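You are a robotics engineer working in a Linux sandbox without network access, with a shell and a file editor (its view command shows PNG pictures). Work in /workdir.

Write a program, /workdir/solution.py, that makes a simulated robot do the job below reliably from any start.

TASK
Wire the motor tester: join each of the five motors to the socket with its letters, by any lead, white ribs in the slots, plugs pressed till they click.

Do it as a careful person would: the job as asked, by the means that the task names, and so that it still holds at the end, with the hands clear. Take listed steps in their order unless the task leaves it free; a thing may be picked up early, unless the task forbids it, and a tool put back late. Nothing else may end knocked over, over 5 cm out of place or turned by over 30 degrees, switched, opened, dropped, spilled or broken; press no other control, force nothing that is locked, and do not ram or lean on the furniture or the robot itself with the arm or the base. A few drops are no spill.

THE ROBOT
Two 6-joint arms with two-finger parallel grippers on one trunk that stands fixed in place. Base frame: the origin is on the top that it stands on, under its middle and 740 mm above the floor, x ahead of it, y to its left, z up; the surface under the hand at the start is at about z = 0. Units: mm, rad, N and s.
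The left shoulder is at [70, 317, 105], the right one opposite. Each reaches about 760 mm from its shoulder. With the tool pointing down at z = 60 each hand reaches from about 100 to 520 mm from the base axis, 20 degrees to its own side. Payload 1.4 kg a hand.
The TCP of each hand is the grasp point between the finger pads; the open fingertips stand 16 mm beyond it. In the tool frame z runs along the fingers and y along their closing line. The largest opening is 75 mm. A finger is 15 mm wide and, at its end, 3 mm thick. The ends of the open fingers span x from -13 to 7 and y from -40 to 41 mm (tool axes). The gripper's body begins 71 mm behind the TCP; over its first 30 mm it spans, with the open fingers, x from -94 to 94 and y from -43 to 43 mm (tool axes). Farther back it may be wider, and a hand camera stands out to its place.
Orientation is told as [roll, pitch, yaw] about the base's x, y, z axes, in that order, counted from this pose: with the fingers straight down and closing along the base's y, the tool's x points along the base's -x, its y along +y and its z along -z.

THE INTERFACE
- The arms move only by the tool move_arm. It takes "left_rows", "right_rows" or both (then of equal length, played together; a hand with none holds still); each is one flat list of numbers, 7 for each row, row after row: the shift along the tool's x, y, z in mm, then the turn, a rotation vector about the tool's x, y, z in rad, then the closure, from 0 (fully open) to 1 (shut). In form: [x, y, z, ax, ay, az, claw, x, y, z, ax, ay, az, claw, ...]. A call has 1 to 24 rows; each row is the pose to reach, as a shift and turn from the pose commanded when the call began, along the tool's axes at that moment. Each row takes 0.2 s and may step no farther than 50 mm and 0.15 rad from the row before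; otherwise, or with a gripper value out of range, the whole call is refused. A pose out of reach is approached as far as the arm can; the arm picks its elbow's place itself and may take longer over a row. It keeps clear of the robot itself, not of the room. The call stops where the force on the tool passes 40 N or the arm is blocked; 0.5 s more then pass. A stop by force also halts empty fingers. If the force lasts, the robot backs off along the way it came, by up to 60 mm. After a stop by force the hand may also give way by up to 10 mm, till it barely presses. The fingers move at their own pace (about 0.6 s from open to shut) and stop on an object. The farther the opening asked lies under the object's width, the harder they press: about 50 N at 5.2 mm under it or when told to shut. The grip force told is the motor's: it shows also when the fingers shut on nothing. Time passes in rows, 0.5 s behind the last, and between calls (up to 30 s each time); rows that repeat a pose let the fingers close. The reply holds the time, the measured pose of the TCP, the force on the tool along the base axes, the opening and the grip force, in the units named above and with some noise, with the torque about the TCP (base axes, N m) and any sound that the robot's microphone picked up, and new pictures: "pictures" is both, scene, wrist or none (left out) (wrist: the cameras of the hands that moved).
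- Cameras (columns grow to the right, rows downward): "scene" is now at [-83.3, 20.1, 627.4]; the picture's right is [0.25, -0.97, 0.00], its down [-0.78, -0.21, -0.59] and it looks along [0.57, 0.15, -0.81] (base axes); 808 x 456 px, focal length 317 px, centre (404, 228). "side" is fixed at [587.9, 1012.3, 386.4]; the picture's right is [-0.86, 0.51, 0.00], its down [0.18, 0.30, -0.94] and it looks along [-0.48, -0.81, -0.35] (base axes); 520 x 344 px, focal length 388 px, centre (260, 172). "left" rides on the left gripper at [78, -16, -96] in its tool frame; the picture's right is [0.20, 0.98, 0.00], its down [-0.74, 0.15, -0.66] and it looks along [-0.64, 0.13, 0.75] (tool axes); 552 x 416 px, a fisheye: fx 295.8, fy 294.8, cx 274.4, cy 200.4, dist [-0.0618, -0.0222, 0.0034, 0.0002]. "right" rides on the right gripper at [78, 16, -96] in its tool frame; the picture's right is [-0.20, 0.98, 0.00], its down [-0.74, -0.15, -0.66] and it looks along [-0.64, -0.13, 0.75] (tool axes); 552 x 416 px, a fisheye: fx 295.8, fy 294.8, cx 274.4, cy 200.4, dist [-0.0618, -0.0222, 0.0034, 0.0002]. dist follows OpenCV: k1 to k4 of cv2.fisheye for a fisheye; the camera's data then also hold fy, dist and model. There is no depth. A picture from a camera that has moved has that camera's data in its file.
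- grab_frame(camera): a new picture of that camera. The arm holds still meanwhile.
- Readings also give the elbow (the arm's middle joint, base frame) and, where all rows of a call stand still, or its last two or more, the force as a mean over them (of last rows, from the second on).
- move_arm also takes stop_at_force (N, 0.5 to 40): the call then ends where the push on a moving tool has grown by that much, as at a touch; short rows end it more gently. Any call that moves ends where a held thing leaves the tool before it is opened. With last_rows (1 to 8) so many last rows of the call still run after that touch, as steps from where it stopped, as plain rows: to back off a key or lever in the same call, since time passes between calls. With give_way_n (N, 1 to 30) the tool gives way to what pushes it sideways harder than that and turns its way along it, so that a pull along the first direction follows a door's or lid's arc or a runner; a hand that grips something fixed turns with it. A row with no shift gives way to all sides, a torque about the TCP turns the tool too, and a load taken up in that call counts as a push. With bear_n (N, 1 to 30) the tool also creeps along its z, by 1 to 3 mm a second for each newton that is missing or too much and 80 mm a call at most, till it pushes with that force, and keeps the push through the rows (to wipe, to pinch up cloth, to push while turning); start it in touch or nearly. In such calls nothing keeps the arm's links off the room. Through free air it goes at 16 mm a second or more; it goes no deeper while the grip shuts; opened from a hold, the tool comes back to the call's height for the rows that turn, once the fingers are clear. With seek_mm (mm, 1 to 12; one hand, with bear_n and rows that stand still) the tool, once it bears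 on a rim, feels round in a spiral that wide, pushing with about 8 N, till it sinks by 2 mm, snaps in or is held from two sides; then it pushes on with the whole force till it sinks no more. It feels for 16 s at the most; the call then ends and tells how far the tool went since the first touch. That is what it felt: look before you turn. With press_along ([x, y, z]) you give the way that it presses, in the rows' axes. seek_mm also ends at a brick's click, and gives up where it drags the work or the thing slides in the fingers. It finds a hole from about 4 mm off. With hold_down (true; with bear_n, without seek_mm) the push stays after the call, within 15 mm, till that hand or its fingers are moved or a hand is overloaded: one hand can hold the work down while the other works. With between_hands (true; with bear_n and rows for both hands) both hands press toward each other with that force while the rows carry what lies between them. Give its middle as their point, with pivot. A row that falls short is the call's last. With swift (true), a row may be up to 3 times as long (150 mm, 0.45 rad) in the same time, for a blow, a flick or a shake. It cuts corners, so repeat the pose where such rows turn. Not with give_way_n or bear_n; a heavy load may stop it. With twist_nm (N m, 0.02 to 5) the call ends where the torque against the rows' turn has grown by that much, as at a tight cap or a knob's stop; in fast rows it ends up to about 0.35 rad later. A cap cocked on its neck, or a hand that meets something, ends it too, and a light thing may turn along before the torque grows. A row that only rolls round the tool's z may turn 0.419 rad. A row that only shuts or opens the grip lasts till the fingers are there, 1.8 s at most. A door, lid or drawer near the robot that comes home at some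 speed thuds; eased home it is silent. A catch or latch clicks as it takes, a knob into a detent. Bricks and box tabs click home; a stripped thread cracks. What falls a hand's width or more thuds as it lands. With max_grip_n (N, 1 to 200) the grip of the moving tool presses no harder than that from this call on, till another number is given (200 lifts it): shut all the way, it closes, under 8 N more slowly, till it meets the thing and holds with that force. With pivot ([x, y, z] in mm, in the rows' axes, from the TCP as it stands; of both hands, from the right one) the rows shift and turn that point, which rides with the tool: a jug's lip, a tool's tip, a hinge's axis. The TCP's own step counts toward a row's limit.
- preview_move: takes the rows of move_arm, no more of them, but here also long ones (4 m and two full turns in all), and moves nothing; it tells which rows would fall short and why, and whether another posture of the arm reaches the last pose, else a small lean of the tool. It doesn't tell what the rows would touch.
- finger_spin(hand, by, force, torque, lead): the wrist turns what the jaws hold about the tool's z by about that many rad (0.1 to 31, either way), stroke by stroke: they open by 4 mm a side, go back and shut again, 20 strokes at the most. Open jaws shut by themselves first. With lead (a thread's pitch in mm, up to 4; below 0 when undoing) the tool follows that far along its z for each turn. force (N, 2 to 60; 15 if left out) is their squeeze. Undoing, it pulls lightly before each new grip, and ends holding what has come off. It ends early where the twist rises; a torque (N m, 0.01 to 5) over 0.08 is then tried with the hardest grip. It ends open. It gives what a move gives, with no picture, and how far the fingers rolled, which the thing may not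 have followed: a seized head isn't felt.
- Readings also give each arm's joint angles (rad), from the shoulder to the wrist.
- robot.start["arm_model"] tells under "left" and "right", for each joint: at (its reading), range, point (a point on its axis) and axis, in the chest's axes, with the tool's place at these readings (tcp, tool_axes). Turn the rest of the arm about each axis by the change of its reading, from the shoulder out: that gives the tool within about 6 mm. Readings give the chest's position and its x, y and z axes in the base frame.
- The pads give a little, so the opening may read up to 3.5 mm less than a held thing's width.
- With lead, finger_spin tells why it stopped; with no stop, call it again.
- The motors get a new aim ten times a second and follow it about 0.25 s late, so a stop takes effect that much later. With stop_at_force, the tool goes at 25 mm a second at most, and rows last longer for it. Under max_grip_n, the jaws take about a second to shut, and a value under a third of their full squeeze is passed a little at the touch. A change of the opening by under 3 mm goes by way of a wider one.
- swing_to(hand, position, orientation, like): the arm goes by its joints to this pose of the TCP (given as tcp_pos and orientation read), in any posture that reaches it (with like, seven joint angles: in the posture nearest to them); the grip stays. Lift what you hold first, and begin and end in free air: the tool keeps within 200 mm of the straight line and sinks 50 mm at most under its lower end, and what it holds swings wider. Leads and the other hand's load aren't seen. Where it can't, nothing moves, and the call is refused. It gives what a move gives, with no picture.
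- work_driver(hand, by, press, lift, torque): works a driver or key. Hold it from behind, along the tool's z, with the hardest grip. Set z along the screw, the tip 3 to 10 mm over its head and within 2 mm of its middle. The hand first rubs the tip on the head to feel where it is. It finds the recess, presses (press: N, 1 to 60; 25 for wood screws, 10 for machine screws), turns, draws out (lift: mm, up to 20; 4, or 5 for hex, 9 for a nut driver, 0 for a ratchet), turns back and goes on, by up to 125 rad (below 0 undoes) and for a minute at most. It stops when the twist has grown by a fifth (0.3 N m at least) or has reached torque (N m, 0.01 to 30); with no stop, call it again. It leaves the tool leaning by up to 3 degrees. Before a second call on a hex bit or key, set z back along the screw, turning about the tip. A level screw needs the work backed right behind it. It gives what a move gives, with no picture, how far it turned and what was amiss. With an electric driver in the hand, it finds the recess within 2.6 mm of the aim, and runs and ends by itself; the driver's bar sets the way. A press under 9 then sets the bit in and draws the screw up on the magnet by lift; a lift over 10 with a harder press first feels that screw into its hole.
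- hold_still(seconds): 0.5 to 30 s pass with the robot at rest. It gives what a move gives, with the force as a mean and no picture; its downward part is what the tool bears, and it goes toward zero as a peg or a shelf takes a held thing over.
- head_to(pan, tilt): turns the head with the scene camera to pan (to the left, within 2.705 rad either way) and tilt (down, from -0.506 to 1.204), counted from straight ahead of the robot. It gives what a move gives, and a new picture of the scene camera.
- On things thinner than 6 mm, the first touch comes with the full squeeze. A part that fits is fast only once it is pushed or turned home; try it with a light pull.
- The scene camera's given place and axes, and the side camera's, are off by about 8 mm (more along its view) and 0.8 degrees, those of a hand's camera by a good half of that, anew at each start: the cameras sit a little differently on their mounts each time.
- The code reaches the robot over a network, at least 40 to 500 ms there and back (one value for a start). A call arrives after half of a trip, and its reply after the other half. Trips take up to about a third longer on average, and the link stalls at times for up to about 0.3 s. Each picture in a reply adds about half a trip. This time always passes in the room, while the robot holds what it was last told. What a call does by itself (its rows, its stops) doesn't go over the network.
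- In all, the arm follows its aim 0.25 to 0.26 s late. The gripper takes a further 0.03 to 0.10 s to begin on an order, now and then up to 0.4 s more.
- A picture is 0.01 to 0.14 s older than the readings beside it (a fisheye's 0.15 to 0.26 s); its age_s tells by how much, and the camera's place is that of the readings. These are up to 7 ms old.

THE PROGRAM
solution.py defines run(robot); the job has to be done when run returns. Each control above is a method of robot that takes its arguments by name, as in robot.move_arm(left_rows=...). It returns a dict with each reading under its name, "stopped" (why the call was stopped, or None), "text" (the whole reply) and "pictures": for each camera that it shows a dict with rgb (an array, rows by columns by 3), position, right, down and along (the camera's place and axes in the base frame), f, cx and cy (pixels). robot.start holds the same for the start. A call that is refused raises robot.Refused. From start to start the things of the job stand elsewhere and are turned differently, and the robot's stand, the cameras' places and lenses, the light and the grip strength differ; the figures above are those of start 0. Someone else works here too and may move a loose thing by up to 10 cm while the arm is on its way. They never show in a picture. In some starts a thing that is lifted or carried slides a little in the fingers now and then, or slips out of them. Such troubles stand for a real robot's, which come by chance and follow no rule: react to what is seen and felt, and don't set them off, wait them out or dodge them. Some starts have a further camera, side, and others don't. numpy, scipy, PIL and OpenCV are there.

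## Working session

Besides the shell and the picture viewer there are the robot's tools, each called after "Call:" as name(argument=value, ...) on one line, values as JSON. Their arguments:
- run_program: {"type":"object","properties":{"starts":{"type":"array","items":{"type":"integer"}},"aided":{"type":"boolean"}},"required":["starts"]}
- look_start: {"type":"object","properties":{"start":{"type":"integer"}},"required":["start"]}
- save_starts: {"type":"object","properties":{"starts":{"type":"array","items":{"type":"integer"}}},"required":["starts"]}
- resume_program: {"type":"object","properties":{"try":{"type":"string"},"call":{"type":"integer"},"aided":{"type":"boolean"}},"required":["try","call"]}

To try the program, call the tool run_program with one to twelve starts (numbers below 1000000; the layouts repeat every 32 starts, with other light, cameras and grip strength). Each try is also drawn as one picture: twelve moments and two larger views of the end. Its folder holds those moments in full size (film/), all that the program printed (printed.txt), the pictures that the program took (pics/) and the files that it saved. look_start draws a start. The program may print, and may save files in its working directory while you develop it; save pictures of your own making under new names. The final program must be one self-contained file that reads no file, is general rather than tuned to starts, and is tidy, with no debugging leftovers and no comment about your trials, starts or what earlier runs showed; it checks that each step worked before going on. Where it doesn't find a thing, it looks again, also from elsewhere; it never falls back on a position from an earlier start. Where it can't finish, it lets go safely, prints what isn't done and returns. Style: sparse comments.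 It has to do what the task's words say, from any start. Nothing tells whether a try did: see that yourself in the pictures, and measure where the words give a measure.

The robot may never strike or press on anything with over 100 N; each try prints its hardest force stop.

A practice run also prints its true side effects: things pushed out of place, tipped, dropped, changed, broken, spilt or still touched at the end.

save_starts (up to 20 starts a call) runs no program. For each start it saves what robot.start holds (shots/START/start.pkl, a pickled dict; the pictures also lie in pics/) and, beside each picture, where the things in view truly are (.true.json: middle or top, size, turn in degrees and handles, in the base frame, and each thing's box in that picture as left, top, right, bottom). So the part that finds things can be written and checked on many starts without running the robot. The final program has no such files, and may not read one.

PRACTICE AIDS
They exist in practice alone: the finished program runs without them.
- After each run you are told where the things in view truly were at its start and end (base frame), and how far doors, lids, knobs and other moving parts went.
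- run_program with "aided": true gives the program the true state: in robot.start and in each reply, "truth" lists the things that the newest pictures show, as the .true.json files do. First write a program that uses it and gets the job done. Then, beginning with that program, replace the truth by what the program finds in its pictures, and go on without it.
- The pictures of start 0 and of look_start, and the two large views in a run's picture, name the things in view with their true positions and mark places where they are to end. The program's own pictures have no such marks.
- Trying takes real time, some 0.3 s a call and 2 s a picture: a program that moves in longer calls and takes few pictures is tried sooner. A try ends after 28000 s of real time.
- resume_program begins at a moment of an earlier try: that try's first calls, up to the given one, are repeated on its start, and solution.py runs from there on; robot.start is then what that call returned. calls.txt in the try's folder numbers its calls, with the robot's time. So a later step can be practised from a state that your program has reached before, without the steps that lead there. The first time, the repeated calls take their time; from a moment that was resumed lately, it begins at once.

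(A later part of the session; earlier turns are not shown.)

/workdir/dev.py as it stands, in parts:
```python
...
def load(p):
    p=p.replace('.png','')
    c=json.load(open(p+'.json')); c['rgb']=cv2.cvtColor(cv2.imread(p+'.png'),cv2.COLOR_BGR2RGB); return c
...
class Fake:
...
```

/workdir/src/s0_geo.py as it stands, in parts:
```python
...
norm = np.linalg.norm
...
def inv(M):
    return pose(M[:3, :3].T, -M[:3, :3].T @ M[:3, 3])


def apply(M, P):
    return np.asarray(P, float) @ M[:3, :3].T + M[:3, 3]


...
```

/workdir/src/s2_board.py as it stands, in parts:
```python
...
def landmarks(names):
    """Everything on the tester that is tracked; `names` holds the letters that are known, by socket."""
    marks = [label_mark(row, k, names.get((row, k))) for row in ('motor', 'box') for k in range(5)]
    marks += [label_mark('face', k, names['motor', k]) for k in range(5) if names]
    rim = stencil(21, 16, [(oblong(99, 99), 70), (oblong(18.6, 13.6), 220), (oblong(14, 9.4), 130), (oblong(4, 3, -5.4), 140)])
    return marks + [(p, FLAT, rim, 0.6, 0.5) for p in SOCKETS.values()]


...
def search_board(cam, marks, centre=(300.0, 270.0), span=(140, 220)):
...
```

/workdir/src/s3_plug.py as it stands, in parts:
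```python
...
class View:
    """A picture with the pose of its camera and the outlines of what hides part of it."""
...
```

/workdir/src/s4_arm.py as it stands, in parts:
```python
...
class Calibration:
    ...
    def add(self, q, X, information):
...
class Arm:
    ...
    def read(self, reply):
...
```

View /workdir/runs/024_start0/film.png

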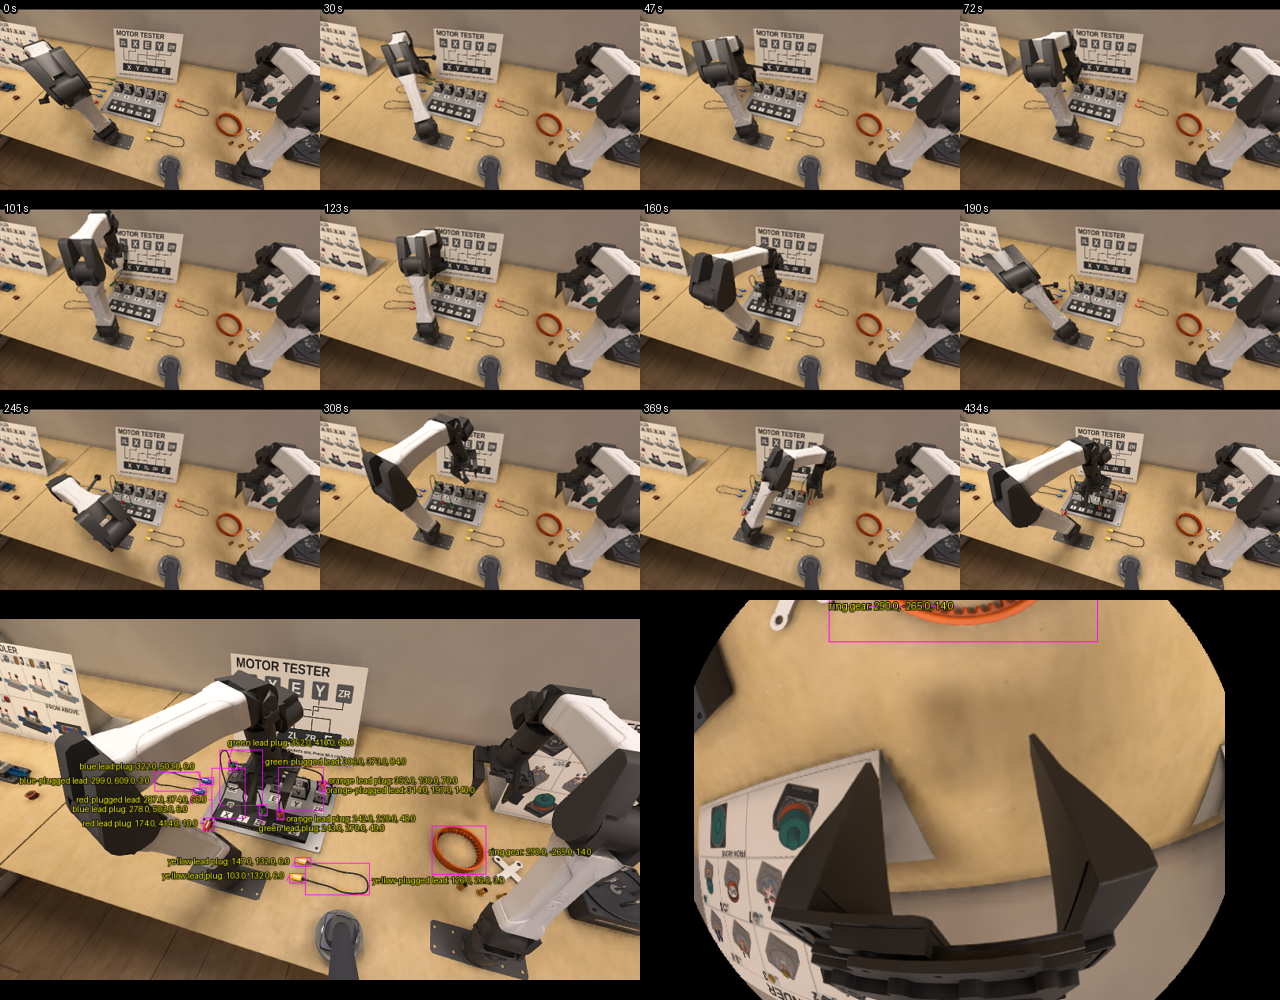

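```bash
cd /workdir; cat > lg.sh <<'E'
#!/bin/bash
# condensed log: lg.sh RUN START [from] [to]
grep -v "^    go\|   fix\|  cal " runs/$1_start$2/log.txt | awk '/^      snap/{printf " #%s", $2; next} {printf "\n%s", $0}' | sed 's/np.float[0-9]*//g; s/  */ /g; s/\[ /[/g; s/\. / /g; s/\.\]/]/g; s/ \]/]/g; s/\([ \[-]\)0\./\1./g; s/<\[[-0-9 ]*\(4[789]\|69\|70\)\] y-\(8[789]\|9[012]\) t[0-6]>//g; s/sight \[[^]]*\]//' | grep -v "${X:-zzzz}" | cut -c1-${W:-170} | sed -n "${3:-1},${4:-9999}p"
E
X="miss\| 4[0-9]\.[0-9] <" ./lg.sh 024 1 4
```

```text
== green ('motor', 0) 0 t 20.5 call 6
 plug [61.5 253.2 7.8] nose [-.1 -1 .2] rib [0 .2 1] .88 [(0.5)] <[58 267 6] y-2 t90> <[102 266 6] y-2 t90> #0
 plug [105.2 252.1 7.8] nose [-.2 -1 .1] rib [0 .1 1] .89 [(0.5)] <[58 267 6] y-2 t90> <[102 266 6] y-2 t90> #1
 grasp 1.83 85 0 True
 near [106.9 252.5 6.3] [-0 -1 -0] [0 -0 1] .89 gap -.2 <[58 267 6] y-2 t90> <[102 266 6] y-2 t90> #2
 near [107.5 252.5 5.9] [-0 -1 0] [0 0 1] .94 gap -.6 <[58 267 6] y-2 t90> <[102 266 6] y-2 t90> #3
 down [-3.1 -1.1 1] [14.1 -.1 12.5] [2.4, 2.1, 2.4] <[58 267 6] y-2 t90> <[102 266 6] y-2 t90>
 held [10.8 .3 14.5] 83 0 .97 (0.79) w 15.8 7.7 <[58 267 6] y-2 t90> <[95 264 41] y-2 t91> #4
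 pivot .95 [63.3 183.4 54.4] [0 -1 0] goal 0 [-12 24]
 wall [-1.6 -4.5 -.5] [-.4 .9 -.1] <[37 207 15] y-8 t47> <[58 181 47] y0 t1>
 held [-10.5 -.2 25.4] -2 0 .86 (0.66) w 15.8 5.9 <[37 206 16] y-11 t43> <[59 189 82] y0 t1> #5
 held [-10.9 .5 28.4] -2 0 .86 (0.67) w 15.2 32.6 <[50 203 16] y-121 t39> <[38 151 97] y-89 t6> #6
 held [-11.5 .2 28.7] 2 0 .86 (0.68) w 15.2 32.1 <[52 203 15] y-119 t44> <[44 151 88] y-90 t6> #7
 held [-11.9 .4 29] 2 0 .87 (0.68) w 15.2 32.1 <[51 202 16] y-120 t40> <[46 151 90] y-90 t1> #8
 held [-11.9 .4 29.3] 3 0 .87 (0.68) w 15.2 32.3 <[51 203 16] y-121 t40> <[43 152 88] y-90 t2> #9
 HEARD snap call 24
 pressed snap [1.9 .7 -16.1] [1.9, -.2, 11.7] <[52 203 15] y-119 t46> 
 rise ('motor', 0) [-.1 .4 .2] .7 <[49 206 16] y-125 t37>  #10
== green ('box', 2) 0 t 77.9 call 28
 plug [56.5 191.3 15.9] nose [-.8 -.1 -.6] rib [-.5 .7 .5] .9 [(0.5)] <[52 205 15] y-119 t46>  #11
 grasp 1.81 50 0 True
 near [56 189.4 17.2] [-.6 -0 -.8] [-.6 .6 .5] .96 gap -.0 <[52 204 16] y-118 t44>  #12
 near [56.6 191 16.4] [-.7 -.1 -.7] [-.6 .6 .5] .97 gap -.2 <[52 204 15] y-118 t46>  #13
 down [-.3 -.1 .2] [9.6 0 15.7] [-1.1, -.4, .4] <[52 204 15] y-116 t48> 
 stalled 19.5
 !! the fingers closed to 19.5 mm
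== green ('box', 2) 1 t 99.6 call 39
 plug [163.8 187.5 11.9] nose [-.9 -.2 .3] rib [-.2 1 0] .75 [.0] <[153 201 16] y-143 t12>  #14
 plug [159.7 184.9 18.2] nose [-0 .2 -1] rib [-.3 .9 .2] .83 [(0.5), .0] <[154 198 16] y-166 t16>  #15
 grasp .5 0 0 True
 near [160.2 177.4 16.8] [-0 .3 -1] [-.3 .9 .3] .81 gap -.0 <[155 191 14] y-166 t47>  #16
 near [159.3 178.1 16.2] [-0 .5 -.9] [-.1 .9 .5] .71 gap .1 <[155 191 12] y-175 t62>  #17
 down [.1 .3 -.9] [0 -0 19.3] [.3, .5, 1.7] <[155 192 11] y177 t72> 
 held [1 -1.2 18.5] 13 0 .77 (0.75) w 16.1 6.5 <[154 191 46] y-179 t74>  #18
 HEARD pop call 49
 held [-.5 -1.3 16.7] 35 0 .83 (0.66) w 14.9 34.5 <[-69 12 75] y-100 t39> <[-22 -44 21] y-23 t47> #19
 !! the plug has turned in the fingers
 lay [-152.6 217.1 32.7] [-.8 .5 .4]
== green ('box', 2) 2 t 144.8 call 55
 plug [-151.2 208.6 6.2] nose [-.8 .6 -.2] rib [-.1 .1 1] .88 [(0.45)] <[-156 224 7] y-123 t87> <[22 -3 19] y0 t52> #20
 grasp 1.26 70 0 True
 near [-150.8 209 7.2] [-.8 .5 -.2] [-.2 .1 1] .91 gap -.2 <[-156 224 7] y-123 t87> <[22 -3 19] y0 t52> #21
 near [-151.2 209.8 6.8] [-.8 .5 -.1] [-.1 .1 1] .91 gap -.5 <[-156 224 7] y-123 t87> <[22 -3 19] y0 t52> #22
 down [-.4 -.7 0] [12.6 -.1 13.5] [-.5, -.5, 3.4] <[-156 224 7] y-123 t87> <[22 -3 19] y0 t52>
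 held [8.8 2 15.8] 59 0 .9 (0.77) w 15.8 7.0 <[-155 223 42] y-122 t87> <[22 -3 19] y0 t52> #23
 pivot .51 [-86 150 41.4] [0 -1 0] goal 0 [-24 12]
 !! stopped in row 16 (left hand): the held thing left the tool; the commanded pose is now the measured one
== red ('box', 1) 0 t 181.7 call 67
 plug [-74.6 222.4 8.3] nose [-.5 -.8 .2] rib [.1 .1 1] .87 [(0.5)] <[-117 260 6] y-32 t90> <[-79 237 6] y-32 t90> #24
 plug [-111.5 246.1 7.5] nose [-.5 -.9 .1] rib [.1 .1 1] .85 [(0.5)] <[-117 260 6] y-32 t90> <[-79 237 6] y-32 t90> #25
 grasp 1.66 80 0 True
 near [-75.7 223.5 6.3] [-.5 -.8 -0] [0 -0 1] .93 gap -.2 <[-117 260 6] y-32 t90> <[-79 237 6] y-32 t90> #26
 near [-74.9 223.3 6.2] [-.5 -.8 -0] [0 -0 1] .93 gap -.5 <[-117 260 6] y-32 t90> <[-79 237 6] y-32 t90> #27
 down [-1.4 -1 .6] [13.5 -.2 13.4] [-2.4, -3.6, -.7] <[-117 260 6] y-32 t90> <[-79 237 6] y-32 t90>
 held [9.7 2.3 17.3] 64 0 .96 (0.81) w 15.5 6.4 <[-117 260 6] y-32 t90> <[-80 238 39] y-32 t90> #28
 pivot .48 [-65.7 151.1 39.7] [0 -1 0] goal -2 [-24 4]
 wall [-1.7 -3.4 .7] [-.4 .6 -.1] <[-163 195 8] y-69 t75> <[-71 155 26] y0 t0>
 held [-10 -.1 23] -5 0 .93 (0.72) w 15.8 5.4 <[-165 195 10] y-69 t63> <[-71 161 62] y0 t0> #29
 held [-11.5 1 25.9] -5 0 .89 (0.70) w 15.2 32.0 <[-117 170 17] y-139 t67> <[-69 61 76] y-89 t2> #30
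 held [-11.2 .9 25.8] -6 0 .9 (0.70) w 15.2 32.1 <[-116 170 17] y-139 t68> <[-64 62 64] y-90 t3> #31
 held [-11.2 .4 25.9] -4 0 .9 (0.72) w 15.2 32.1 <[-116 170 17] y-139 t68> <[-63 62 65] y-90 t3> #32
 HEARD snap call 84
 pressed popsnap [1.7 .5 -12.2] [-1.7, -.6, 13.9] <[-116 170 18] y-142 t67> 
 rise ('box', 1) [-.1 .4 -.2] .7 <[-114 171 18] y-150 t70>  #33
== red ('motor', 3) 0 t 236.4 call 88
 plug [-107.2 158.8 15] nose [-.9 .4 -.2] rib [.3 .8 .5] .9 [.0] <[-114 171 18] y-150 t70>  #34
 plug [-108.5 157.3 17.2] nose [-.8 .5 -.3] rib [.3 .8 .5] .87 [(0.5), .0] <[-114 171 18] y-150 t70>  #35
 grasp 2.48 -55 3 True
 near [-109.7 157.2 17.2] [-.8 .5 -.5] [.2 .9 .5] .78 gap -.0 <[-114 171 18] y-150 t70>  #36
 near [-109.1 156.9 17.1] [-.8 .5 -.4] [.2 .8 .5] .74 gap -.1 <[-114 171 18] y-150 t70>  #37
 down [-3.6 -2.7 10.9] [-10.9 .4 18.6] [-6.5, -5.5, 30.3] <[-114 171 18] y-150 t70> 
 !! the fingers closed to .0 mm
== red ('motor', 3) 1 t 273.7 call 100
 plug [-106.9 158.7 14.7] nose [-.9 .4 -.2] rib [.3 .8 .5] .91 [.0] <[-114 171 18] y-150 t70>  #38
 plug [-107.9 156.9 17.3] nose [-.8 .5 -.4] rib [.3 .8 .5] .9 [(0.5), .0] <[-114 171 18] y-150 t70>  #39
 grasp 3.23 90 1 True
 near [-107.5 156.7 16.5] [-.8 .5 -.3] [.3 .8 .6] .86 gap -.2 <[-114 171 18] y-150 t70>  #40
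 !! the plug has moved to where it cannot be taken this way
== red ('motor', 3) 2 t 297.1 call 107
 plug [-108.8 159 15.5] nose [-.9 .4 -.2] rib [.3 .8 .5] .92 [.0] <[-114 171 18] y-150 t70>  #41
 plug [-108.5 157.7 17.1] nose [-.8 .5 -.3] rib [.3 .8 .5] .87 [(0.5), .0] <[-114 171 18] y-150 t70>  #42
 plug [-108.2 157.7 16.6] nose [-.8 .5 -.4] rib [.3 .8 .5] .83 [.0, (0.5), .0] <[-114 171 18] y-150 t70>  #43
 grasp 2.38 -60 3 True
 near [-109.4 157.8 17.2] [-.8 .5 -.5] [.2 .8 .5] .85 gap -.0 <[-114 171 18] y-150 t70>  #44
 near [-109 157.5 17.1] [-.8 .5 -.5] [.2 .8 .5] .78 gap -.1 <[-114 171 18] y-150 t70>  #45
 down [-3.3 -3 11.4] [-13.4 .2 15.3] [-9.4, -4.6, 31.5] <[-114 171 18] y-150 t70> 
 !! the fingers closed to 4.3 mm
== orange ('motor', 4) 0 t 341.8 call 120
 plug [21 -267.2 5.8] nose [.4 .9 0] rib [0 -0 1] .88 [(0.5)] <[15 -251 6] y158 t90> <[56 -268 6] y158 t90> #46
 plug [60.3 -283.1 8.1] nose [.3 1 .1] rib [-0 -.1 1] .86 [(0.5)] <[15 -251 6] y158 t90> <[56 -268 6] y158 t90> #47
 grasp 1.79 85 0 True
 near [61.5 -282.4 6.4] [.4 .9 -0] [0 0 1] .84 gap -.1 <[15 -251 6] y158 t90> <[56 -268 6] y158 t90> #48
 near [62.3 -283 6] [.4 .9 0] [-0 -0 1] .91 gap -.3 <[15 -251 6] y158 t90> <[56 -268 6] y158 t90> #49
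 down [-.7 .8 .9] [14.1 0 12.1] [-1.8, .5, 2.5] <[15 -251 6] y158 t90> <[56 -268 6] y158 t90>
 held [12.3 .5 13] 86 0 .96 (0.79) w 15.5 4.2 <[15 -251 6] y158 t90> <[52 -263 39] y158 t93> #50
 pivot 1.19 [62.5 -185.5 53.3] [0 1 0] goal 0 [-8 24]
 wall [-1.1 4 -.4] [.2 .5 -.1] <[-17 -195 10] y-138 t73> <[57 -153 44] y180 t0>
 held [-6.9 -.1 25.6] -5 0 .87 (0.71) w 15.8 5.3 <[-23 -186 12] y-140 t57> <[59 -160 78] y-180 t0> #51
 held [-7.5 .7 26.2] -5 0 .81 (0.68) w 15.2 32.2 <[-14 -181 12] y-71 t73> <[41 -129 97] y-91 t4> #52
 held [-7.7 .5 26.6] -5 0 .79 (0.66) w 15.2 32.1 <[-13 -182 11] y-73 t77> <[47 -128 84] y-91 t4> #53
 HEARD snap call 136
 pressed popsnap [.9 -.1 -12] [1.3, -1.5, 15.4] <[-11 -182 11] y-78 t83> 
 rise ('motor', 4) [.1 -.4 .2] .56 <[-11 -183 10] y-76 t84>  #54
== orange ('box', 3) 0 t 402.3 call 140
 plug [-5.1 -199 9.8] nose [-1 -.1 -.2] rib [-0 -.9 .4] .85 [.0] <[-11 -183 10] y-76 t84>  #55
 plug [-5.4 -198.2 10.8] nose [-1 -0 -.1] rib [-0 -.9 .4] .87 [(0.5), .0] <[-11 -183 10] y-76 t84>  #56
 grasp 3.25 90 3 True
 near [-4.3 -197.5 10.3] [-1 -.1 .1] [.1 -.9 .4] .89 gap -.1 <[-9 -184 10] y-79 t87>  #57
 near [-1.6 -199.1 7.5] [-1 -.1 .1] [.2 -1 .1] .88 gap -2.8 <[-8 -186 9] y-63 t89>  #58
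 near [-2.8 -197.9 7.4] [-1 -.1 -0] [.1 -1 -0] .88 gap -.7 <[-8 -186 9] y-65 t88>  #59
 down [1 -1.6 .4] [14.8 -0 8.9] [-.5, -.1, 1.2] <[-9 -186 9] y-66 t88> 
 held [14.6 -1 6.7] 102 3 .89 (0.88) w 12.1 5.3 <[-11 -179 43] y44 t88>  #60
 pivot 1.8 [-46 -162.4 25.7] [0 1 0] goal 0 [-24 24]
 wall [-.1 -20.8 -2.5] [.6 -5.3 .6] <[-50 -135 37] y-92 t75> 
 held [10.5 .8 12.4] 80 3 .76 (0.76) w 12.1 6.0 <[-53 -118 75] y-96 t80>  #61
 pivot .59 [-47.8 -156.7 33.7] [0 1 0] goal 0 [-24 24]
 !! stopped in row 24 (left hand): the held thing left the tool; the commanded pose is now the measured one
END seated 3 t 466.8
```

```bash
cd /workdir; X="miss\| 4[0-9]\.[0-9] <" ./lg.sh 024 3 4;  X="miss\| 4[0-9]\.[0-9] <" ./lg.sh 024 14 4 | head -50;  X="miss\| 4[0-9]\.[0-9] <" ./lg.sh 024 22 4 | head -45
```

```text
== green ('motor', 0) 0 t 18.2 call 6
 plug [91.4 239.1 6] nose [.5 -.9 -0] rib [0 -0 1] .9 [(0.5)] <[91 223 6] y28 t90> <[130 243 6] y28 t90> #0
 plug [130.2 260 6.2] nose [.5 -.9 -0] rib [0 -0 1] .89 [(0.5)] <[91 223 6] y28 t90> <[130 243 6] y28 t90> #1
 grasp 1.2 70 0 True
 near [130.1 258.6 6.7] [.5 -.9 -.1] [0 -.1 1] .78 gap -.1 <[91 223 6] y28 t90> <[130 243 6] y28 t90> #2
 near [130.9 256.8 6.8] [.4 -.9 -.1] [.1 -.1 1] .83 gap -.2 <[91 223 6] y28 t90> <[130 243 6] y28 t90> #3
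 down [-.9 -.2 1.5] [12.3 -.1 14.3] [-1.0, 2.1, 5.4] <[91 223 6] y28 t90> <[130 243 6] y28 t90>
 held [11.7 .5 16.4] 67 0 .83 (0.67) w 15.5 6.9 <[91 223 6] y28 t90> <[130 241 39] y27 t90> #4
 pivot .45 [63.5 182.5 61] [0 -1 0] goal 0 [-12 24]
 wall [-.8 -3.9 1] [.4 1 -.3] <[97 175 11] y27 t76> <[63 151 47] y0 t2>
 held [-5 -.3 24.1] -4 0 .89 (0.71) w 15.8 6.5 <[100 176 12] y14 t68> <[63 163 78] y0 t1> #5
 held [-6.4 .6 27.2] 1 0 .87 (0.70) w 15.2 31.7 <[112 172 16] y-101 t10> <[48 128 95] y-89 t8> #6
 held [-6.7 .6 27.2] 0 0 .83 (0.64) w 15.2 32.3 <[111 171 16] y-101 t9> <[50 122 88] y-90 t3> #7
 held [-6.7 .7 27.2] 1 0 .83 (0.64) w 15.2 31.8 <[111 171 16] y-101 t7> <[49 125 86] y-89 t4> #8
 held [-8.2 1.3 30.2] 2 0 .83 (0.65) w 15.2 32.1 <[111 171 16] y-101 t8> <[50 123 86] y-89 t3> #9
 HEARD snap call 25
 pressed snap [2.1 1.3 -14.9] [-2.2, -1.4, 10.9] <[110 172 16] y-102 t4> 
 rise ('motor', 0) [-0 .2 -.1] .68 <[110 172 16] y-102 t4>  #10
== green ('box', 2) 0 t 67.1 call 29
 plug [36.3 184.6 13.5] nose [-.9 -.3 .3] rib [-.2 .9 .3] .86 [.0] <[36 170 12] y-115 t73>  #11
 plug [36.9 185.8 11.1] nose [-1 -.1 -.3] rib [-.2 .9 .4] .89 [(0.5), .0] <[36 170 12] y-115 t73>  #12
 !! the plug is out of reach
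Traceback (most recent call last):
 File "solution.py", line 1409, in plug_in
 cost, planned, usable, P, views = self.choose(self.find(colour, anchor), socket, anchor)
 ~~~~~~~~~~~^^^^^^^^^^^^^^^^^^^^^^^^^^^^^^^^^^^^^^^^^^^
 File "solution.py", line 1399, in choose
 raise Failed('the plug is out of reach')
<run_path>.Failed: the plug is out of reach

During handling of the above exception, another exception occurred:

Traceback (most recent call last):
 File "solution.py", line 1464, in run
 job.wire()
 ~~~~~~~~^^
 File "solution.py", line 1449, in wire
 self.plug_in(colour, socket)
 ~~~~~~~~~~~~^^^^^^^^^^^^^^^^
 File "solution.py", line 1422, in plug_in
 self.recover(colour, hold, anchor)
 ~~~~~~~~~~~~^^^^^^^^^^^^^^^^^^^^^^
 File "solution.py", line 1434, in recover
 self.let_go()
 ~~~~~~~~~~~^^
 File "solution.py", line 1338, in let_go
 arm.grip(max(arm.width, 16) + 10, max_grip_n=FIRM_GRIP)
 ~~~~~~~~^^^^^^^^^^^^^^^^^^^^^^^^^^^^^^^^^^^^^^^^^^^^^^^
 File "solution.py", line 854, in grip
 self.follow([self.command], width=width, rest=1, **options)
 ~~~~~~~~~~~^^^^^^^^^^^^^^^^^^^^^^^^^^^^^^^^^^^^^^^^^^^^^^^^
 File "solution.py", line 788, in follow
 self.read(self.robot.move_arm(left_rows=rows, pictures='wrist' if look and not path else 'none', **options))
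 ~~~~~~~~~~~~~~~~~~~^^^^^^^^^^^^^^^^^^^^^^^^^^^^^^^^^^^^^^^^^^^^^^^^^^^^^^^^^^^^^^^^^^^^^^^^^^^^^^
Refused: -.06666666666666665 is not a number from 0 to 1

END seated 1 t 85.1
== green ('motor', 0) 0 t 21.4 call 7
 plug [58.9 222.4 6.4] nose [.2 -1 -.1] rib [0 -0 1] .94 [(0.5)] <[56 218 6] y9 t88> <[98 217 6] y9 t90> #0
 plug [100.4 221.5 6.6] nose [.2 -1 -0] rib [0 -0 1] .87 [(0.5)] <[56 218 6] y9 t88> <[98 217 6] y9 t90> #1
 grasp 1.11 70 0 True
 near [100.2 220.2 6.6] [.2 -1 -.1] [0 -.1 1] .85 gap -.1 <[56 218 6] y9 t88> <[98 217 6] y9 t90> #2
 near [100.6 218.8 6.7] [.1 -1 -.1] [0 -.1 1] .87 gap -.2 <[56 218 6] y9 t88> <[98 217 6] y9 t90> #3
 down [.6 1.1 .8] [12.3 -0 14.3] [-.4, 1.1, 3.2] <[56 218 6] y9 t88> <[98 217 6] y9 t90>
 held [12 .6 16.8] 63 0 .89 (0.73) w 15.6 6.4 <[56 218 6] y9 t88> <[98 216 38] y9 t90> #4
 pivot .31 [63.6 182.1 62.9] [0 -1 0] goal 0 [-16 24]
 wall [-1.4 -4.9 .6] [-.2 .8 .1] <[44 192 10] y14 t90> <[60 164 46] y0 t4>
 held [-5.7 .6 23.4] -2 0 .88 (0.70) w 15.9 6.0 <[38 192 10] y-37 t79> <[61 173 81] y0 t3> #5
 held [-6.7 .6 26.4] 1 0 .89 (0.70) w 15.1 28.7 <[10 183 8] y-177 t89> <[43 133 96] y-89 t8> #6
 held [-8.2 1.3 29.4] -1 0 .88 (0.70) w 15.1 29.8 <[10 183 8] y-178 t89> <[49 134 86] y-90 t5> #7
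 held [-10 1.6 32.3] 4 0 .88 (0.70) w 15.1 29.5 <[10 183 8] y-178 t89> <[47 134 88] y-90 t7> #8
 pressed [1.1 .1 -8.6] [-.4, -.5, 20.4] <[10 183 8] y-159 t88> <[49 134 78] y-90 t2>
 held [-10.8 1.4 32.6] 5 0 .9 (0.70) w 15.1 29.4 <[10 183 8] y-162 t88> <[40 132 101] y-90 t2> #9
 held [-12.2 1.9 35.3] 7 0 .89 (0.71) w 15.1 29.4 <[10 183 8] y-163 t88> <[44 133 90] y-90 t2> #10
 pressed [-11.6 -1.2 -15] [-1.5, .1, 16.1] <[10 183 8] y-152 t89> <[40 134 77] y-89 t18>
 held [-13.4 -1 35.2] 3 0 .32 (0.00) w 15.1 29.6 <[8 183 8] y180 t88> <[40 133 106] y-89 t21> #11
 !! no plug shows between the fingers
 lay [-90.7 249.1 36.9] [-.7 .6 -.4]
== green ('motor', 0) 1 t 90.9 call 36
 plug [-32.6 250.2 10.8] nose [-.9 0 -.4] rib [-.4 .1 .9] .79 [(0.41)] <[-25 200 7] y-39 t79> <[-37 245 13] y-101 t48> #12
 plug [-20.7 204.3 6.4] nose [-.6 -.8 -.2] rib [-.2 -.1 1] .81 [(0.35)] <[-25 200 7] y-39 t79> <[-37 245 13] y-101 t48> #13
 grasp 1.01 60 0 True
 near [-21.5 204 7.5] [-.6 -.8 -.2] [-.2 -.2 1] .81 gap -.1 <[-25 200 7] y-39 t79> <[-37 245 13] y-101 t48> #14
 near [-23 205.1 7.3] [-.7 -.7 -.2] [-.1 -.2 1] .9 gap -.2 <[-26 201 7] y-43 t79> <[-36 246 9] y-113 t70> #15
 down [.5 .5 2.1] [11.4 -0 14.2] [2.1, 1.2, 8.0] <[-27 201 6] y-48 t90> <[-36 247 8] y-112 t90>
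 stalled 17.9
 held [12 .3 19] 48 0 .88 (0.75) w 15.6 6.9 <[-27 200 34] y-43 t82> <[-31 240 13] y-109 t45> #16
 pivot .35 [63.3 178.9 68.2] [0 -1 0] goal 0 [-16 24]
 wall [-1.6 4.8 2] [-.3 -1.2 .3] <[59 169 46] y-1 t26> <[45 186 33] y-52 t15>
 held [5.6 .9 22.1] 24 0 .92 (0.72) w 15.6 5.5 <[59 170 77] y-1 t31> <[45 187 64] y-54 t14> #17
 held [5.4 1.2 22.3] 24 0 .89 (0.71) w 15.1 29.1 <[34 135 92] y-89 t9> <[56 148 88] y-137 t30> #18
 held [4 1.4 25.4] 25 0 .9 (0.72) w 15.1 29.1 <[49 132 80] y-90 t9> <[72 145 75] y-138 t31> #19
 held [3 1.3 28] 30 0 .92 (0.73) w 15.1 29.2 <[46 131 85] y-90 t9> <[69 143 81] y-138 t31> #20
 held [1.5 1.4 30.7] 32 0 .92 (0.72) w 15.1 28.8 <[46 134 85] y-90 t8> <[69 146 81] y-138 t31> #21
 HEARD snap call 58
 pressed snap [-4.7 1.5 -16.2] [.2, .2, 14.4] <[53 136 70] y-90 t7> <[76 148 70] y-143 t36>
 !! out of reach
== green ('box', 2) 0 t 148.9 call 61
 plug [67.6 146.7 61.1] nose [.8 .6 -.2] rib [0 -.3 -.9] .59 [.0]  <[63 160 70] y-128 t33> #22
 plug [65.6 149.5 67.6] nose [.5 .8 .2] rib [.7 -.3 -.6] .62 [.0, .0]  <[63 160 70] y-128 t33> #23
 !! the plug is out of reach
Traceback (most recent call last):
 File "solution.py", line 1409, in plug_in
 cost, planned, usable, P, views = self.choose(self.find(colour, anchor), socket, anchor)
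 ~~~~~~~~~~~^^^^^^^^^^^^^^^^^^^^^^^^^^^^^^^^^^^^^^^^^^^
 File "solution.py", line 1399, in choose
 raise Failed('the plug is out of reach')
== green ('motor', 0) 0 t 21.7 call 6
 plug [161.6 228.1 6.4] nose [.1 -1 -.1] rib [0 -.1 1] .88 [(0.5)] <[161 218 6] y2 t90> <[205 220 6] y2 t90> #0
 plug [205.8 229.7 6.7] nose [.1 -1 -.1] rib [-0 -.1 1] .8 [(0.5)] <[161 218 6] y2 t90> <[205 220 6] y2 t90> #1
 grasp 2.3 85 0 True
 near [205.6 229 6.2] [0 -1 -0] [0 -0 1] .89 gap -.2 <[161 218 6] y2 t90> <[205 220 6] y2 t90> #2
 near [207.6 235.1 7] [0 -1 -0] [.1 -0 1] .91 gap -.1 <[161 218 6] y2 t90> <[205 220 6] y2 t90> #3
 near [207.6 235.1 7] [0 -1 -0] [.1 -0 1] .0 gap -.1 <[161 218 6] y2 t90> <[198 216 6] y4 t90> #4
 !! the plug is not where it was
== green ('motor', 0) 1 t 44.2 call 13
 plug [161.8 228.4 6.2] nose [.1 -1 -.1] rib [0 -.1 1] .89 [(0.5)] <[161 218 6] y2 t90> <[198 216 6] y4 t90> #5
 plug [198.8 225.9 6.4] nose [.1 -1 -0] rib [0 -0 1] .85 [(0.5)] <[161 218 6] y2 t90> <[198 216 6] y4 t90> #6
 grasp 2.28 85 0 True
 near [198.2 225 6.5] [.1 -1 -0] [0 -0 1] .87 gap -.2 <[161 218 6] y2 t90> <[198 216 6] y4 t90> #7
 near [196.5 224.2 6.2] [.1 -1 0] [0 0 1] .91 gap -.5 <[161 218 6] y2 t90> <[198 216 6] y4 t90> #8
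 down [1.2 2.6 2.8] [15.4 -.3 10.2] [-.2, .2, .3] <[161 218 6] y2 t90> <[198 216 6] y3 t90>
 held [17.3 1 12.1] 99 0 .92 (0.76) w 15.5 7.0 <[161 218 6] y2 t90> <[197 215 38] y3 t90> #9
 pivot 1.83 [64 190.2 51.6] [0 -1 0] goal 0 [-8 24]
 wall [-2.1 -5.5 -1.2] [-.7 1.1 -.2] <[149 204 8] y-11 t88> <[64 159 42] y0 t0>
 held [-3.2 .5 28] -7 0 .87 (0.72) w 15.8 5.4 <[151 203 9] y-15 t78> <[65 167 75] y0 t1> #10
 HEARD snap call 30
 pressed snap [2.5 .6 -12.1] [1.7, 1.4, 15.8] <[160 194 16] y-82 t31> 
 rise ('motor', 0) [-.1 .3 4.1] .6 <[162 193 17] y-89 t24>  #13
== green ('box', 2) 0 t 105.4 call 34
 plug [147.9 202.2 8.8] nose [.9 -0 -.3] rib [-.3 .1 -.9] .82 [.0] <[149 193 9] y-96 t77>  #14
 plug [148.7 203 9.1] nose [1 -0 -.2] rib [-.2 -.7 -.7] .72 [.0, .0] <[154 197 12] y-73 t73>  #15
 plug [153.3 204.2 11.1] nose [.9 -.2 -.4] rib [-.4 -.8 -.5] .75 [.0, .0, .0] <[156 196 14] y-68 t58>  #16
 grasp 2.2 -45 3 True
 near [163 199.9 13.9] [.9 -.2 -.4] [-.5 -.7 -.5] .48 gap -.0 <[158 195 15] y-67 t52>  #17
 near [162.3 202.3 14.3] [.9 -.1 -.5] [-.4 -.6 -.6] .47 gap -.1 <[162 194 13] y-80 t61>  #18
 !! the plug has moved to where it cannot be taken this way
== green ('box', 2) 1 t 140.9 call 43
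 plug [161.1 203.4 17.6] nose [-.7 0 .7] rib [-.7 -.4 -.6] .72 [.0] <[164 193 14] y-79 t54>  #19
 plug [145.9 215.8 16.5] nose [.6 -.3 -.7] rib [-.8 -.4 -.5] .41 [.0, .0] <[146 208 15] y-83 t43>  #20
 plug [145.8 215.6 16.3] nose [.6 -.3 -.7] rib [-.8 -.4 -.5] .28 [.0, .0, .0] <[126 177 17] y-86 t18>  #21
 plug [137.1 184.7 13.8] nose [.8 .1 -.6] rib [-.6 .1 -.8] .69 [.0] <[132 174 16] y-103 t1>  #22
 plug [120.6 179.8 15.2] nose [.5 .2 -.8] rib [-.8 -.3 -.6] .49 [.0, .0] <[121 172 16] y-68 t40>  #23
 HEARD pop call 51
 plug [218.8 166 9.8] nose [-.4 .9 -.1] rib [.8 .4 .4] .58 [.0] <[227 167 6] y-75 t89> <[218 142 6] y-57 t90> #24
 plug [221.8 167.5 7.8] nose [0 1 0] rib [-.2 0 -1] .63 [.0, .0] <[227 167 6] y-75 t89> <[218 142 6] y-57 t90> #25
 !! stopped in row 11 (left hand): the force on the tool passed its limit at 40 N (the readings are from after the stop); the commanded pose is now the measured one
Traceback (most recent call last):
 File "solution.py", line 1409, in plug_in
 cost, planned, usable, P, views = self.choose(self.find(colour, anchor), socket, anchor)
 ~~~~~~~~~^^^^^^^^^^^^^^^^
 File "solution.py", line 1228, in find
```

```bash
cd /workdir
cat >> dev.py <<'E'
def records(run,start):
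    out=[]; f=open(f'/workdir/runs/{run}_start{start}/views.pkl','rb')
    while True:
        try: out.append(pickle.load(f))
        except EOFError: break
    pics=sorted(glob.glob(f'/workdir/runs/{run}_start{start}/pics/*_left.json')); pos=np.array([json.load(open(p))['position'] for p in pics])
    B=pickle.load(open('/workdir/boards.pkl','rb'))[start%32]; B=B[-1] if isinstance(B,tuple) else B
    O=np.r_[np.round((B[:2,3]-[297,270])/50)*50+[297,270],0]
    for d in out:
        k=np.argmin(norm(pos-d['cam']['position'],axis=1)); d['pic']=pics[k][:-5]+'.png'
        tj=pics[k][:-5]+'.true.json'
        d['O']=O
    return out
def rview(d,C=None):
    cam=dict(d['cam'],rgb=cv2.cvtColor(cv2.imread(d['pic']),cv2.COLOR_BGR2RGB)); return View(cam,d['C'] if C is None else C,d['bench'],d['hidden'])
E
ls runs/024_start0/pics | sed -n 8,14p; cat > t19.py <<'E'
from dev import *
for s in (0,1,3,9,14,22):
    R=records('024',s); log=open(f'runs/024_start{s}/log.txt').read()
    st=Fake(s).start; B=search_board(st['pictures']['scene'],landmarks({}))[1]
    O=R[0]['O']; print('start',s,B[:3,3],O)
    for d in R:
        if d['text'].startswith('held'):
            T=[apply(B,t[0])-O for t in d['truth']]; G=d['tool']; est=apply(G,d['P'][:3,3])
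            t=min(T,key=lambda t:norm(t-est)); tt=apply(inv(G),t)
            print(d['n'],'fit',d['P'][:3,3],'true',tt,'d',d['P'][:3,3]-tt,d['width'],d['colour'])
E
python t19.py | awk 'NR<75'
```

```text
000_side.png
002_left.json
002_left.png
003_left.json
003_left.png
005_left.json
005_left.png
start 0 [304. 272.   0.] [297. 270.   0.]
4 fit [ 9.4  0.9 16.5] true [ 9.8 -0.4 13.9] d [-0.4  1.3  2.7] 15.7 green
5 fit [-10.3  -0.5  24.5] true [-10.8  -0.5  26.2] d [ 0.5  0.  -1.7] 15.8 green
6 fit [-11.7   0.2  27.6] true [-10.9   0.6  26.2] d [-0.8 -0.3  1.4] 15.0 green
7 fit [-14.    0.6  30.6] true [-11.3   0.5  26.9] d [-2.7  0.   3.7] 15.0 green
8 fit [-14.3   0.6  30.6] true [-12.5  -0.9  26.3] d [-1.8  1.5  4.3] 15.0 green
9 fit [-14.3   0.5  30.6] true [-11.2  -1.2  25.9] d [-3.1  1.7  4.6] 15.0 green
20 fit [11.7  0.8 15.9] true [11.6  0.4 17.3] d [ 0.1  0.4 -1.4] 15.6 green
21 fit [-3.6 -0.5 20.7] true [-8.4  0.2 27.6] d [ 4.9 -0.7 -6.9] 15.8 green
22 fit [-5.3  0.3 23.8] true [-8.9  0.2 27.5] d [ 3.6  0.  -3.7] 15.0 green
23 fit [-7.6  0.6 26.9] true [-8.8  0.2 27. ] d [ 1.2  0.4 -0.1] 15.0 green
24 fit [-7.8  1.  26.9] true [-8.   0.6 26.5] d [0.2 0.4 0.3] 15.0 green
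25 fit [-9.1  1.2 29.8] true [-8.7  1.1 26.9] d [-0.5  0.1  2.9] 15.0 green
31 fit [12.3  1.5 17. ] true [12.4 -0.3 14.4] d [-0.2  1.8  2.6] 15.7 red
32 fit [-6.8 -0.5 23.8] true [-9.6 -0.2 28.2] d [ 2.8 -0.3 -4.4] 15.8 red
33 fit [-8.3  0.7 26.8] true [-9.5  0.3 28.3] d [ 1.2  0.4 -1.5] 15.0 red
34 fit [-10.3   0.9  29.7] true [-9.6 -0.1 27.5] d [-0.7  1.   2.2] 15.0 red
35 fit [-10.2   1.2  29.7] true [-9.6  0.7 28.2] d [-0.6  0.5  1.5] 15.0 red
36 fit [-12.3   1.7  32.6] true [-9.7 -0.  27.9] d [-2.6  1.7  4.6] 15.0 red
49 fit [15.1 -0.3 12.4] true [14.2 -1.8 11.2] d [0.9 1.4 1.2] 15.5 orange
50 fit [-4.3 -0.3 24.8] true [-7.  -0.8 27.6] d [ 2.6  0.5 -2.9] 15.8 orange
51 fit [-6.3  0.1 27.8] true [-5.  -1.1 27.2] d [-1.3  1.2  0.7] 15.0 orange
52 fit [-8.2  0.7 30.8] true [-5.5 -1.4 27.7] d [-2.7  2.1  3.1] 15.0 orange
61 fit [ 8.  -0.  15.1] true [ 7.7 -1.4 19.3] d [ 0.4  1.4 -4.1] 15.9 orange
62 fit [-3.6 -1.5 18.1] true [-7.9 -0.2 24.7] d [ 4.3 -1.3 -6.6] 15.8 orange
63 fit [-5.8 -0.4 21.2] true [-7.7 -0.3 24.3] d [ 1.9 -0.1 -3. ] 15.0 orange
64 fit [-7.7 -0.  24.3] true [-8.  -0.6 24.6] d [ 0.2  0.6 -0.3] 15.0 orange
start 1 [302. 256.   0.] [297. 270.   0.]
4 fit [10.8  0.3 14.5] true [11.9  0.3 13.2] d [-1.1  0.   1.3] 15.8 green
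5 fit [-10.5  -0.2  25.4] true [-8.7 -0.3 24.3] d [-1.9  0.1  1.1] 15.8 green
6 fit [-10.9   0.5  28.4] true [-9.4 -0.8 24.8] d [-1.6  1.4  3.6] 15.2 green
7 fit [-11.5   0.2  28.7] true [-8.9 -0.7 24.7] d [-2.5  1.   4. ] 15.2 green
8 fit [-11.9   0.4  29. ] true [-9.6 -1.9 24.8] d [-2.4  2.3  4.2] 15.2 green
9 fit [-11.9   0.4  29.3] true [-8.9 -1.7 25.2] d [-3.   2.1  4.1] 15.2 green
18 fit [ 1.  -1.2 18.5] true [-3.2 -0.6 23.3] d [ 4.2 -0.5 -4.8] 16.1 green
19 fit [-0.5 -1.3 16.7] true [-2.8 -0.2 22.1] d [ 2.3 -1.1 -5.4] 14.9 green
23 fit [ 8.8  2.  15.8] true [10.6  1.1 12.8] d [-1.9  0.9  3. ] 15.8 green
28 fit [ 9.7  2.3 17.3] true [11.6 -0.5 14.4] d [-1.9  2.9  2.9] 15.5 red
29 fit [-10.   -0.1  23. ] true [-11.   -0.3  24.3] d [ 1.1  0.3 -1.3] 15.8 red
30 fit [-11.5   1.   25.9] true [-10.8   0.8  24.4] d [-0.7  0.2  1.5] 15.2 red
31 fit [-11.2   0.9  25.8] true [-11.9   0.6  23.9] d [0.7 0.3 1.9] 15.2 red
32 fit [-11.2   0.4  25.9] true [-11.2   0.7  24.7] d [ 0.  -0.3  1.2] 15.2 red
50 fit [12.3  0.5 13. ] true [12.9 -1.1 13.7] d [-0.6  1.5 -0.7] 15.5 orange
51 fit [-6.9 -0.1 25.6] true [-6.  -0.2 28.1] d [-1.   0.1 -2.5] 15.8 orange
52 fit [-7.5  0.7 26.2] true [-6.9 -0.3 27. ] d [-0.7  1.  -0.9] 15.2 orange
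53 fit [-7.7  0.5 26.6] true [-7.1  0.  26.2] d [-0.6  0.5  0.5] 15.2 orange
60 fit [14.6 -1.   6.7] true [15.6  0.1  7.9] d [-1.  -1.1 -1.2] 12.1 orange
61 fit [10.5  0.8 12.4] true [11.2 -1.6 10.2] d [-0.7  2.4  2.2] 12.1 orange
start 3 [248. 286.   0.] [247. 270.   0.]
4 fit [11.7  0.5 16.4] true [12.  -1.2 16.7] d [-0.3  1.7 -0.3] 15.5 green
5 fit [-5.  -0.3 24.1] true [-7.2 -0.5 26.7] d [ 2.2  0.1 -2.6] 15.8 green
6 fit [-6.4  0.6 27.2] true [-6.2  0.9 26. ] d [-0.1 -0.2  1.2] 15.2 green
7 fit [-6.7  0.6 27.2] true [-5.9 -0.4 26.2] d [-0.8  1.   1. ] 15.2 green
8 fit [-6.7  0.7 27.2] true [-6.   0.  26.2] d [-0.7  0.6  1.1] 15.2 green
9 fit [-8.2  1.3 30.2] true [-5.6  0.  26.1] d [-2.6  1.3  4.1] 15.2 green
start 9 [294. 276.   0.] [297. 270.   0.]
4 fit [14.3 -0.1 13.7] true [16.9 -0.5 14.2] d [-2.6  0.5 -0.5] 15.4 green
5 fit [-3.3  0.4 26.8] true [-2.8 -0.5 30.4] d [-0.5  0.9 -3.5] 15.7 green
6 fit [-4.6  0.8 29.8] true [-4.5 -0.2 29.2] d [-0.2  1.   0.6] 15.0 green
7 fit [-6.3  1.4 32.8] true [-5.1  0.3 29.4] d [-1.2  1.   3.4] 15.0 green
8 fit [-7.2 -0.3 32.6] true [-4.  -1.  27.5] d [-3.2  0.8  5.1] 15.0 green
9 fit [-6.9  0.1 32.4] true [-3.3 -0.7 28. ] d [-3.6  0.9  4.4] 15.0 green
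10 fit [-7.2 -0.1 32.3] true [-3.6  0.4 27. ] d [-3.6 -0.5  5.4] 15.0 green
11 fit [-7.3  0.2 32.5] true [-3.1 -0.6 28. ] d [-4.2  0.8  4.5] 15.0 green
12 fit [-7.5 -0.7 32.3] true [-3.6 -1.3 27. ] d [-3.9  0.6  5.3] 15.0 green
13 fit [-7.2 -0.2 32.4] true [-3.5 -1.1 27.2] d [-3.7  0.9  5.2] 15.0 green
20 fit [ 3.5  0.7 20.4] true [ 1.1  1.3 28.8] d [ 2.4 -0.7 -8.4] 11.5 green
21 fit [-0.9  0.2 20.7] true [-5.1  0.3 30.4] d [ 4.2 -0.1 -9.6] 11.5 green
22 fit [-2.   0.2 22.8] true [-4.3 -0.3 28.9] d [ 2.4  0.5 -6.1] 11.5 green
27 fit [ 9.9  0.9 15.8] true [11.4 -0.2 14.6] d [-1.6  1.2  1.2] 12.2 green
28 fit [-6.9 -0.2 20.3] true [-9.3  0.9 24.3] d [ 2.5 -1.1 -4. ] 12.2 green
29 fit [-9.2 -0.  23.3] true [-8.9 -0.3 24.1] d [-0.3  0.3 -0.8] 11.5 green
30 fit [-11.1   0.   26.3] true [-8.6  0.2 24. ] d [-2.5 -0.2  2.3] 11.5 green
31 fit [-10.7   0.3  26.3] true [-8.8 -0.3 23.9] d [-1.9  0.7  2.4] 11.5 green
```

```bash
cd /workdir; python - <<'E'
import json,glob
seen=set()
for k in range(32):
    for f in glob.glob(f'shots/{k}/pics/*.true.json'):
        for t in json.load(open(f))['things']:
            if 'lead' not in t['name'] and (k,t['name']) not in seen:
                seen.add((k,t['name']))
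                if t['name']!='ring gear': print(k,{a:b for a,b in t.items() if a!='box'})
E
python - <<'E'
import cv2,numpy as np,glob
a=[cv2.imread(f'/workdir/shots/{k}/pics/000_scene.png')[20:330,120:620] for k in (22,21,3,14)]
cv2.imwrite('/workdir/v/a.png',np.vstack([np.hstack(a[:2]),np.hstack(a[2:])]))
E
```

```text
3 {'name': 'wiring chart', 'centre': [542.0, 284.0, 133.0], 'size': [420.0, 193.0, 265.0], 'yaw': -94.0, 'tilt': 0, 'foot_top_z': [0.0, 265.0]}
5 {'name': 'wiring chart', 'centre': [546.0, 229.0, 133.0], 'size': [420.0, 193.0, 265.0], 'yaw': -89.0, 'tilt': 0, 'foot_top_z': [0.0, 265.0]}
7 {'name': 'wiring chart', 'centre': [517.0, 393.0, 133.0], 'size': [420.0, 193.0, 265.0], 'yaw': -82.0, 'tilt': 0, 'foot_top_z': [0.0, 265.0]}
```

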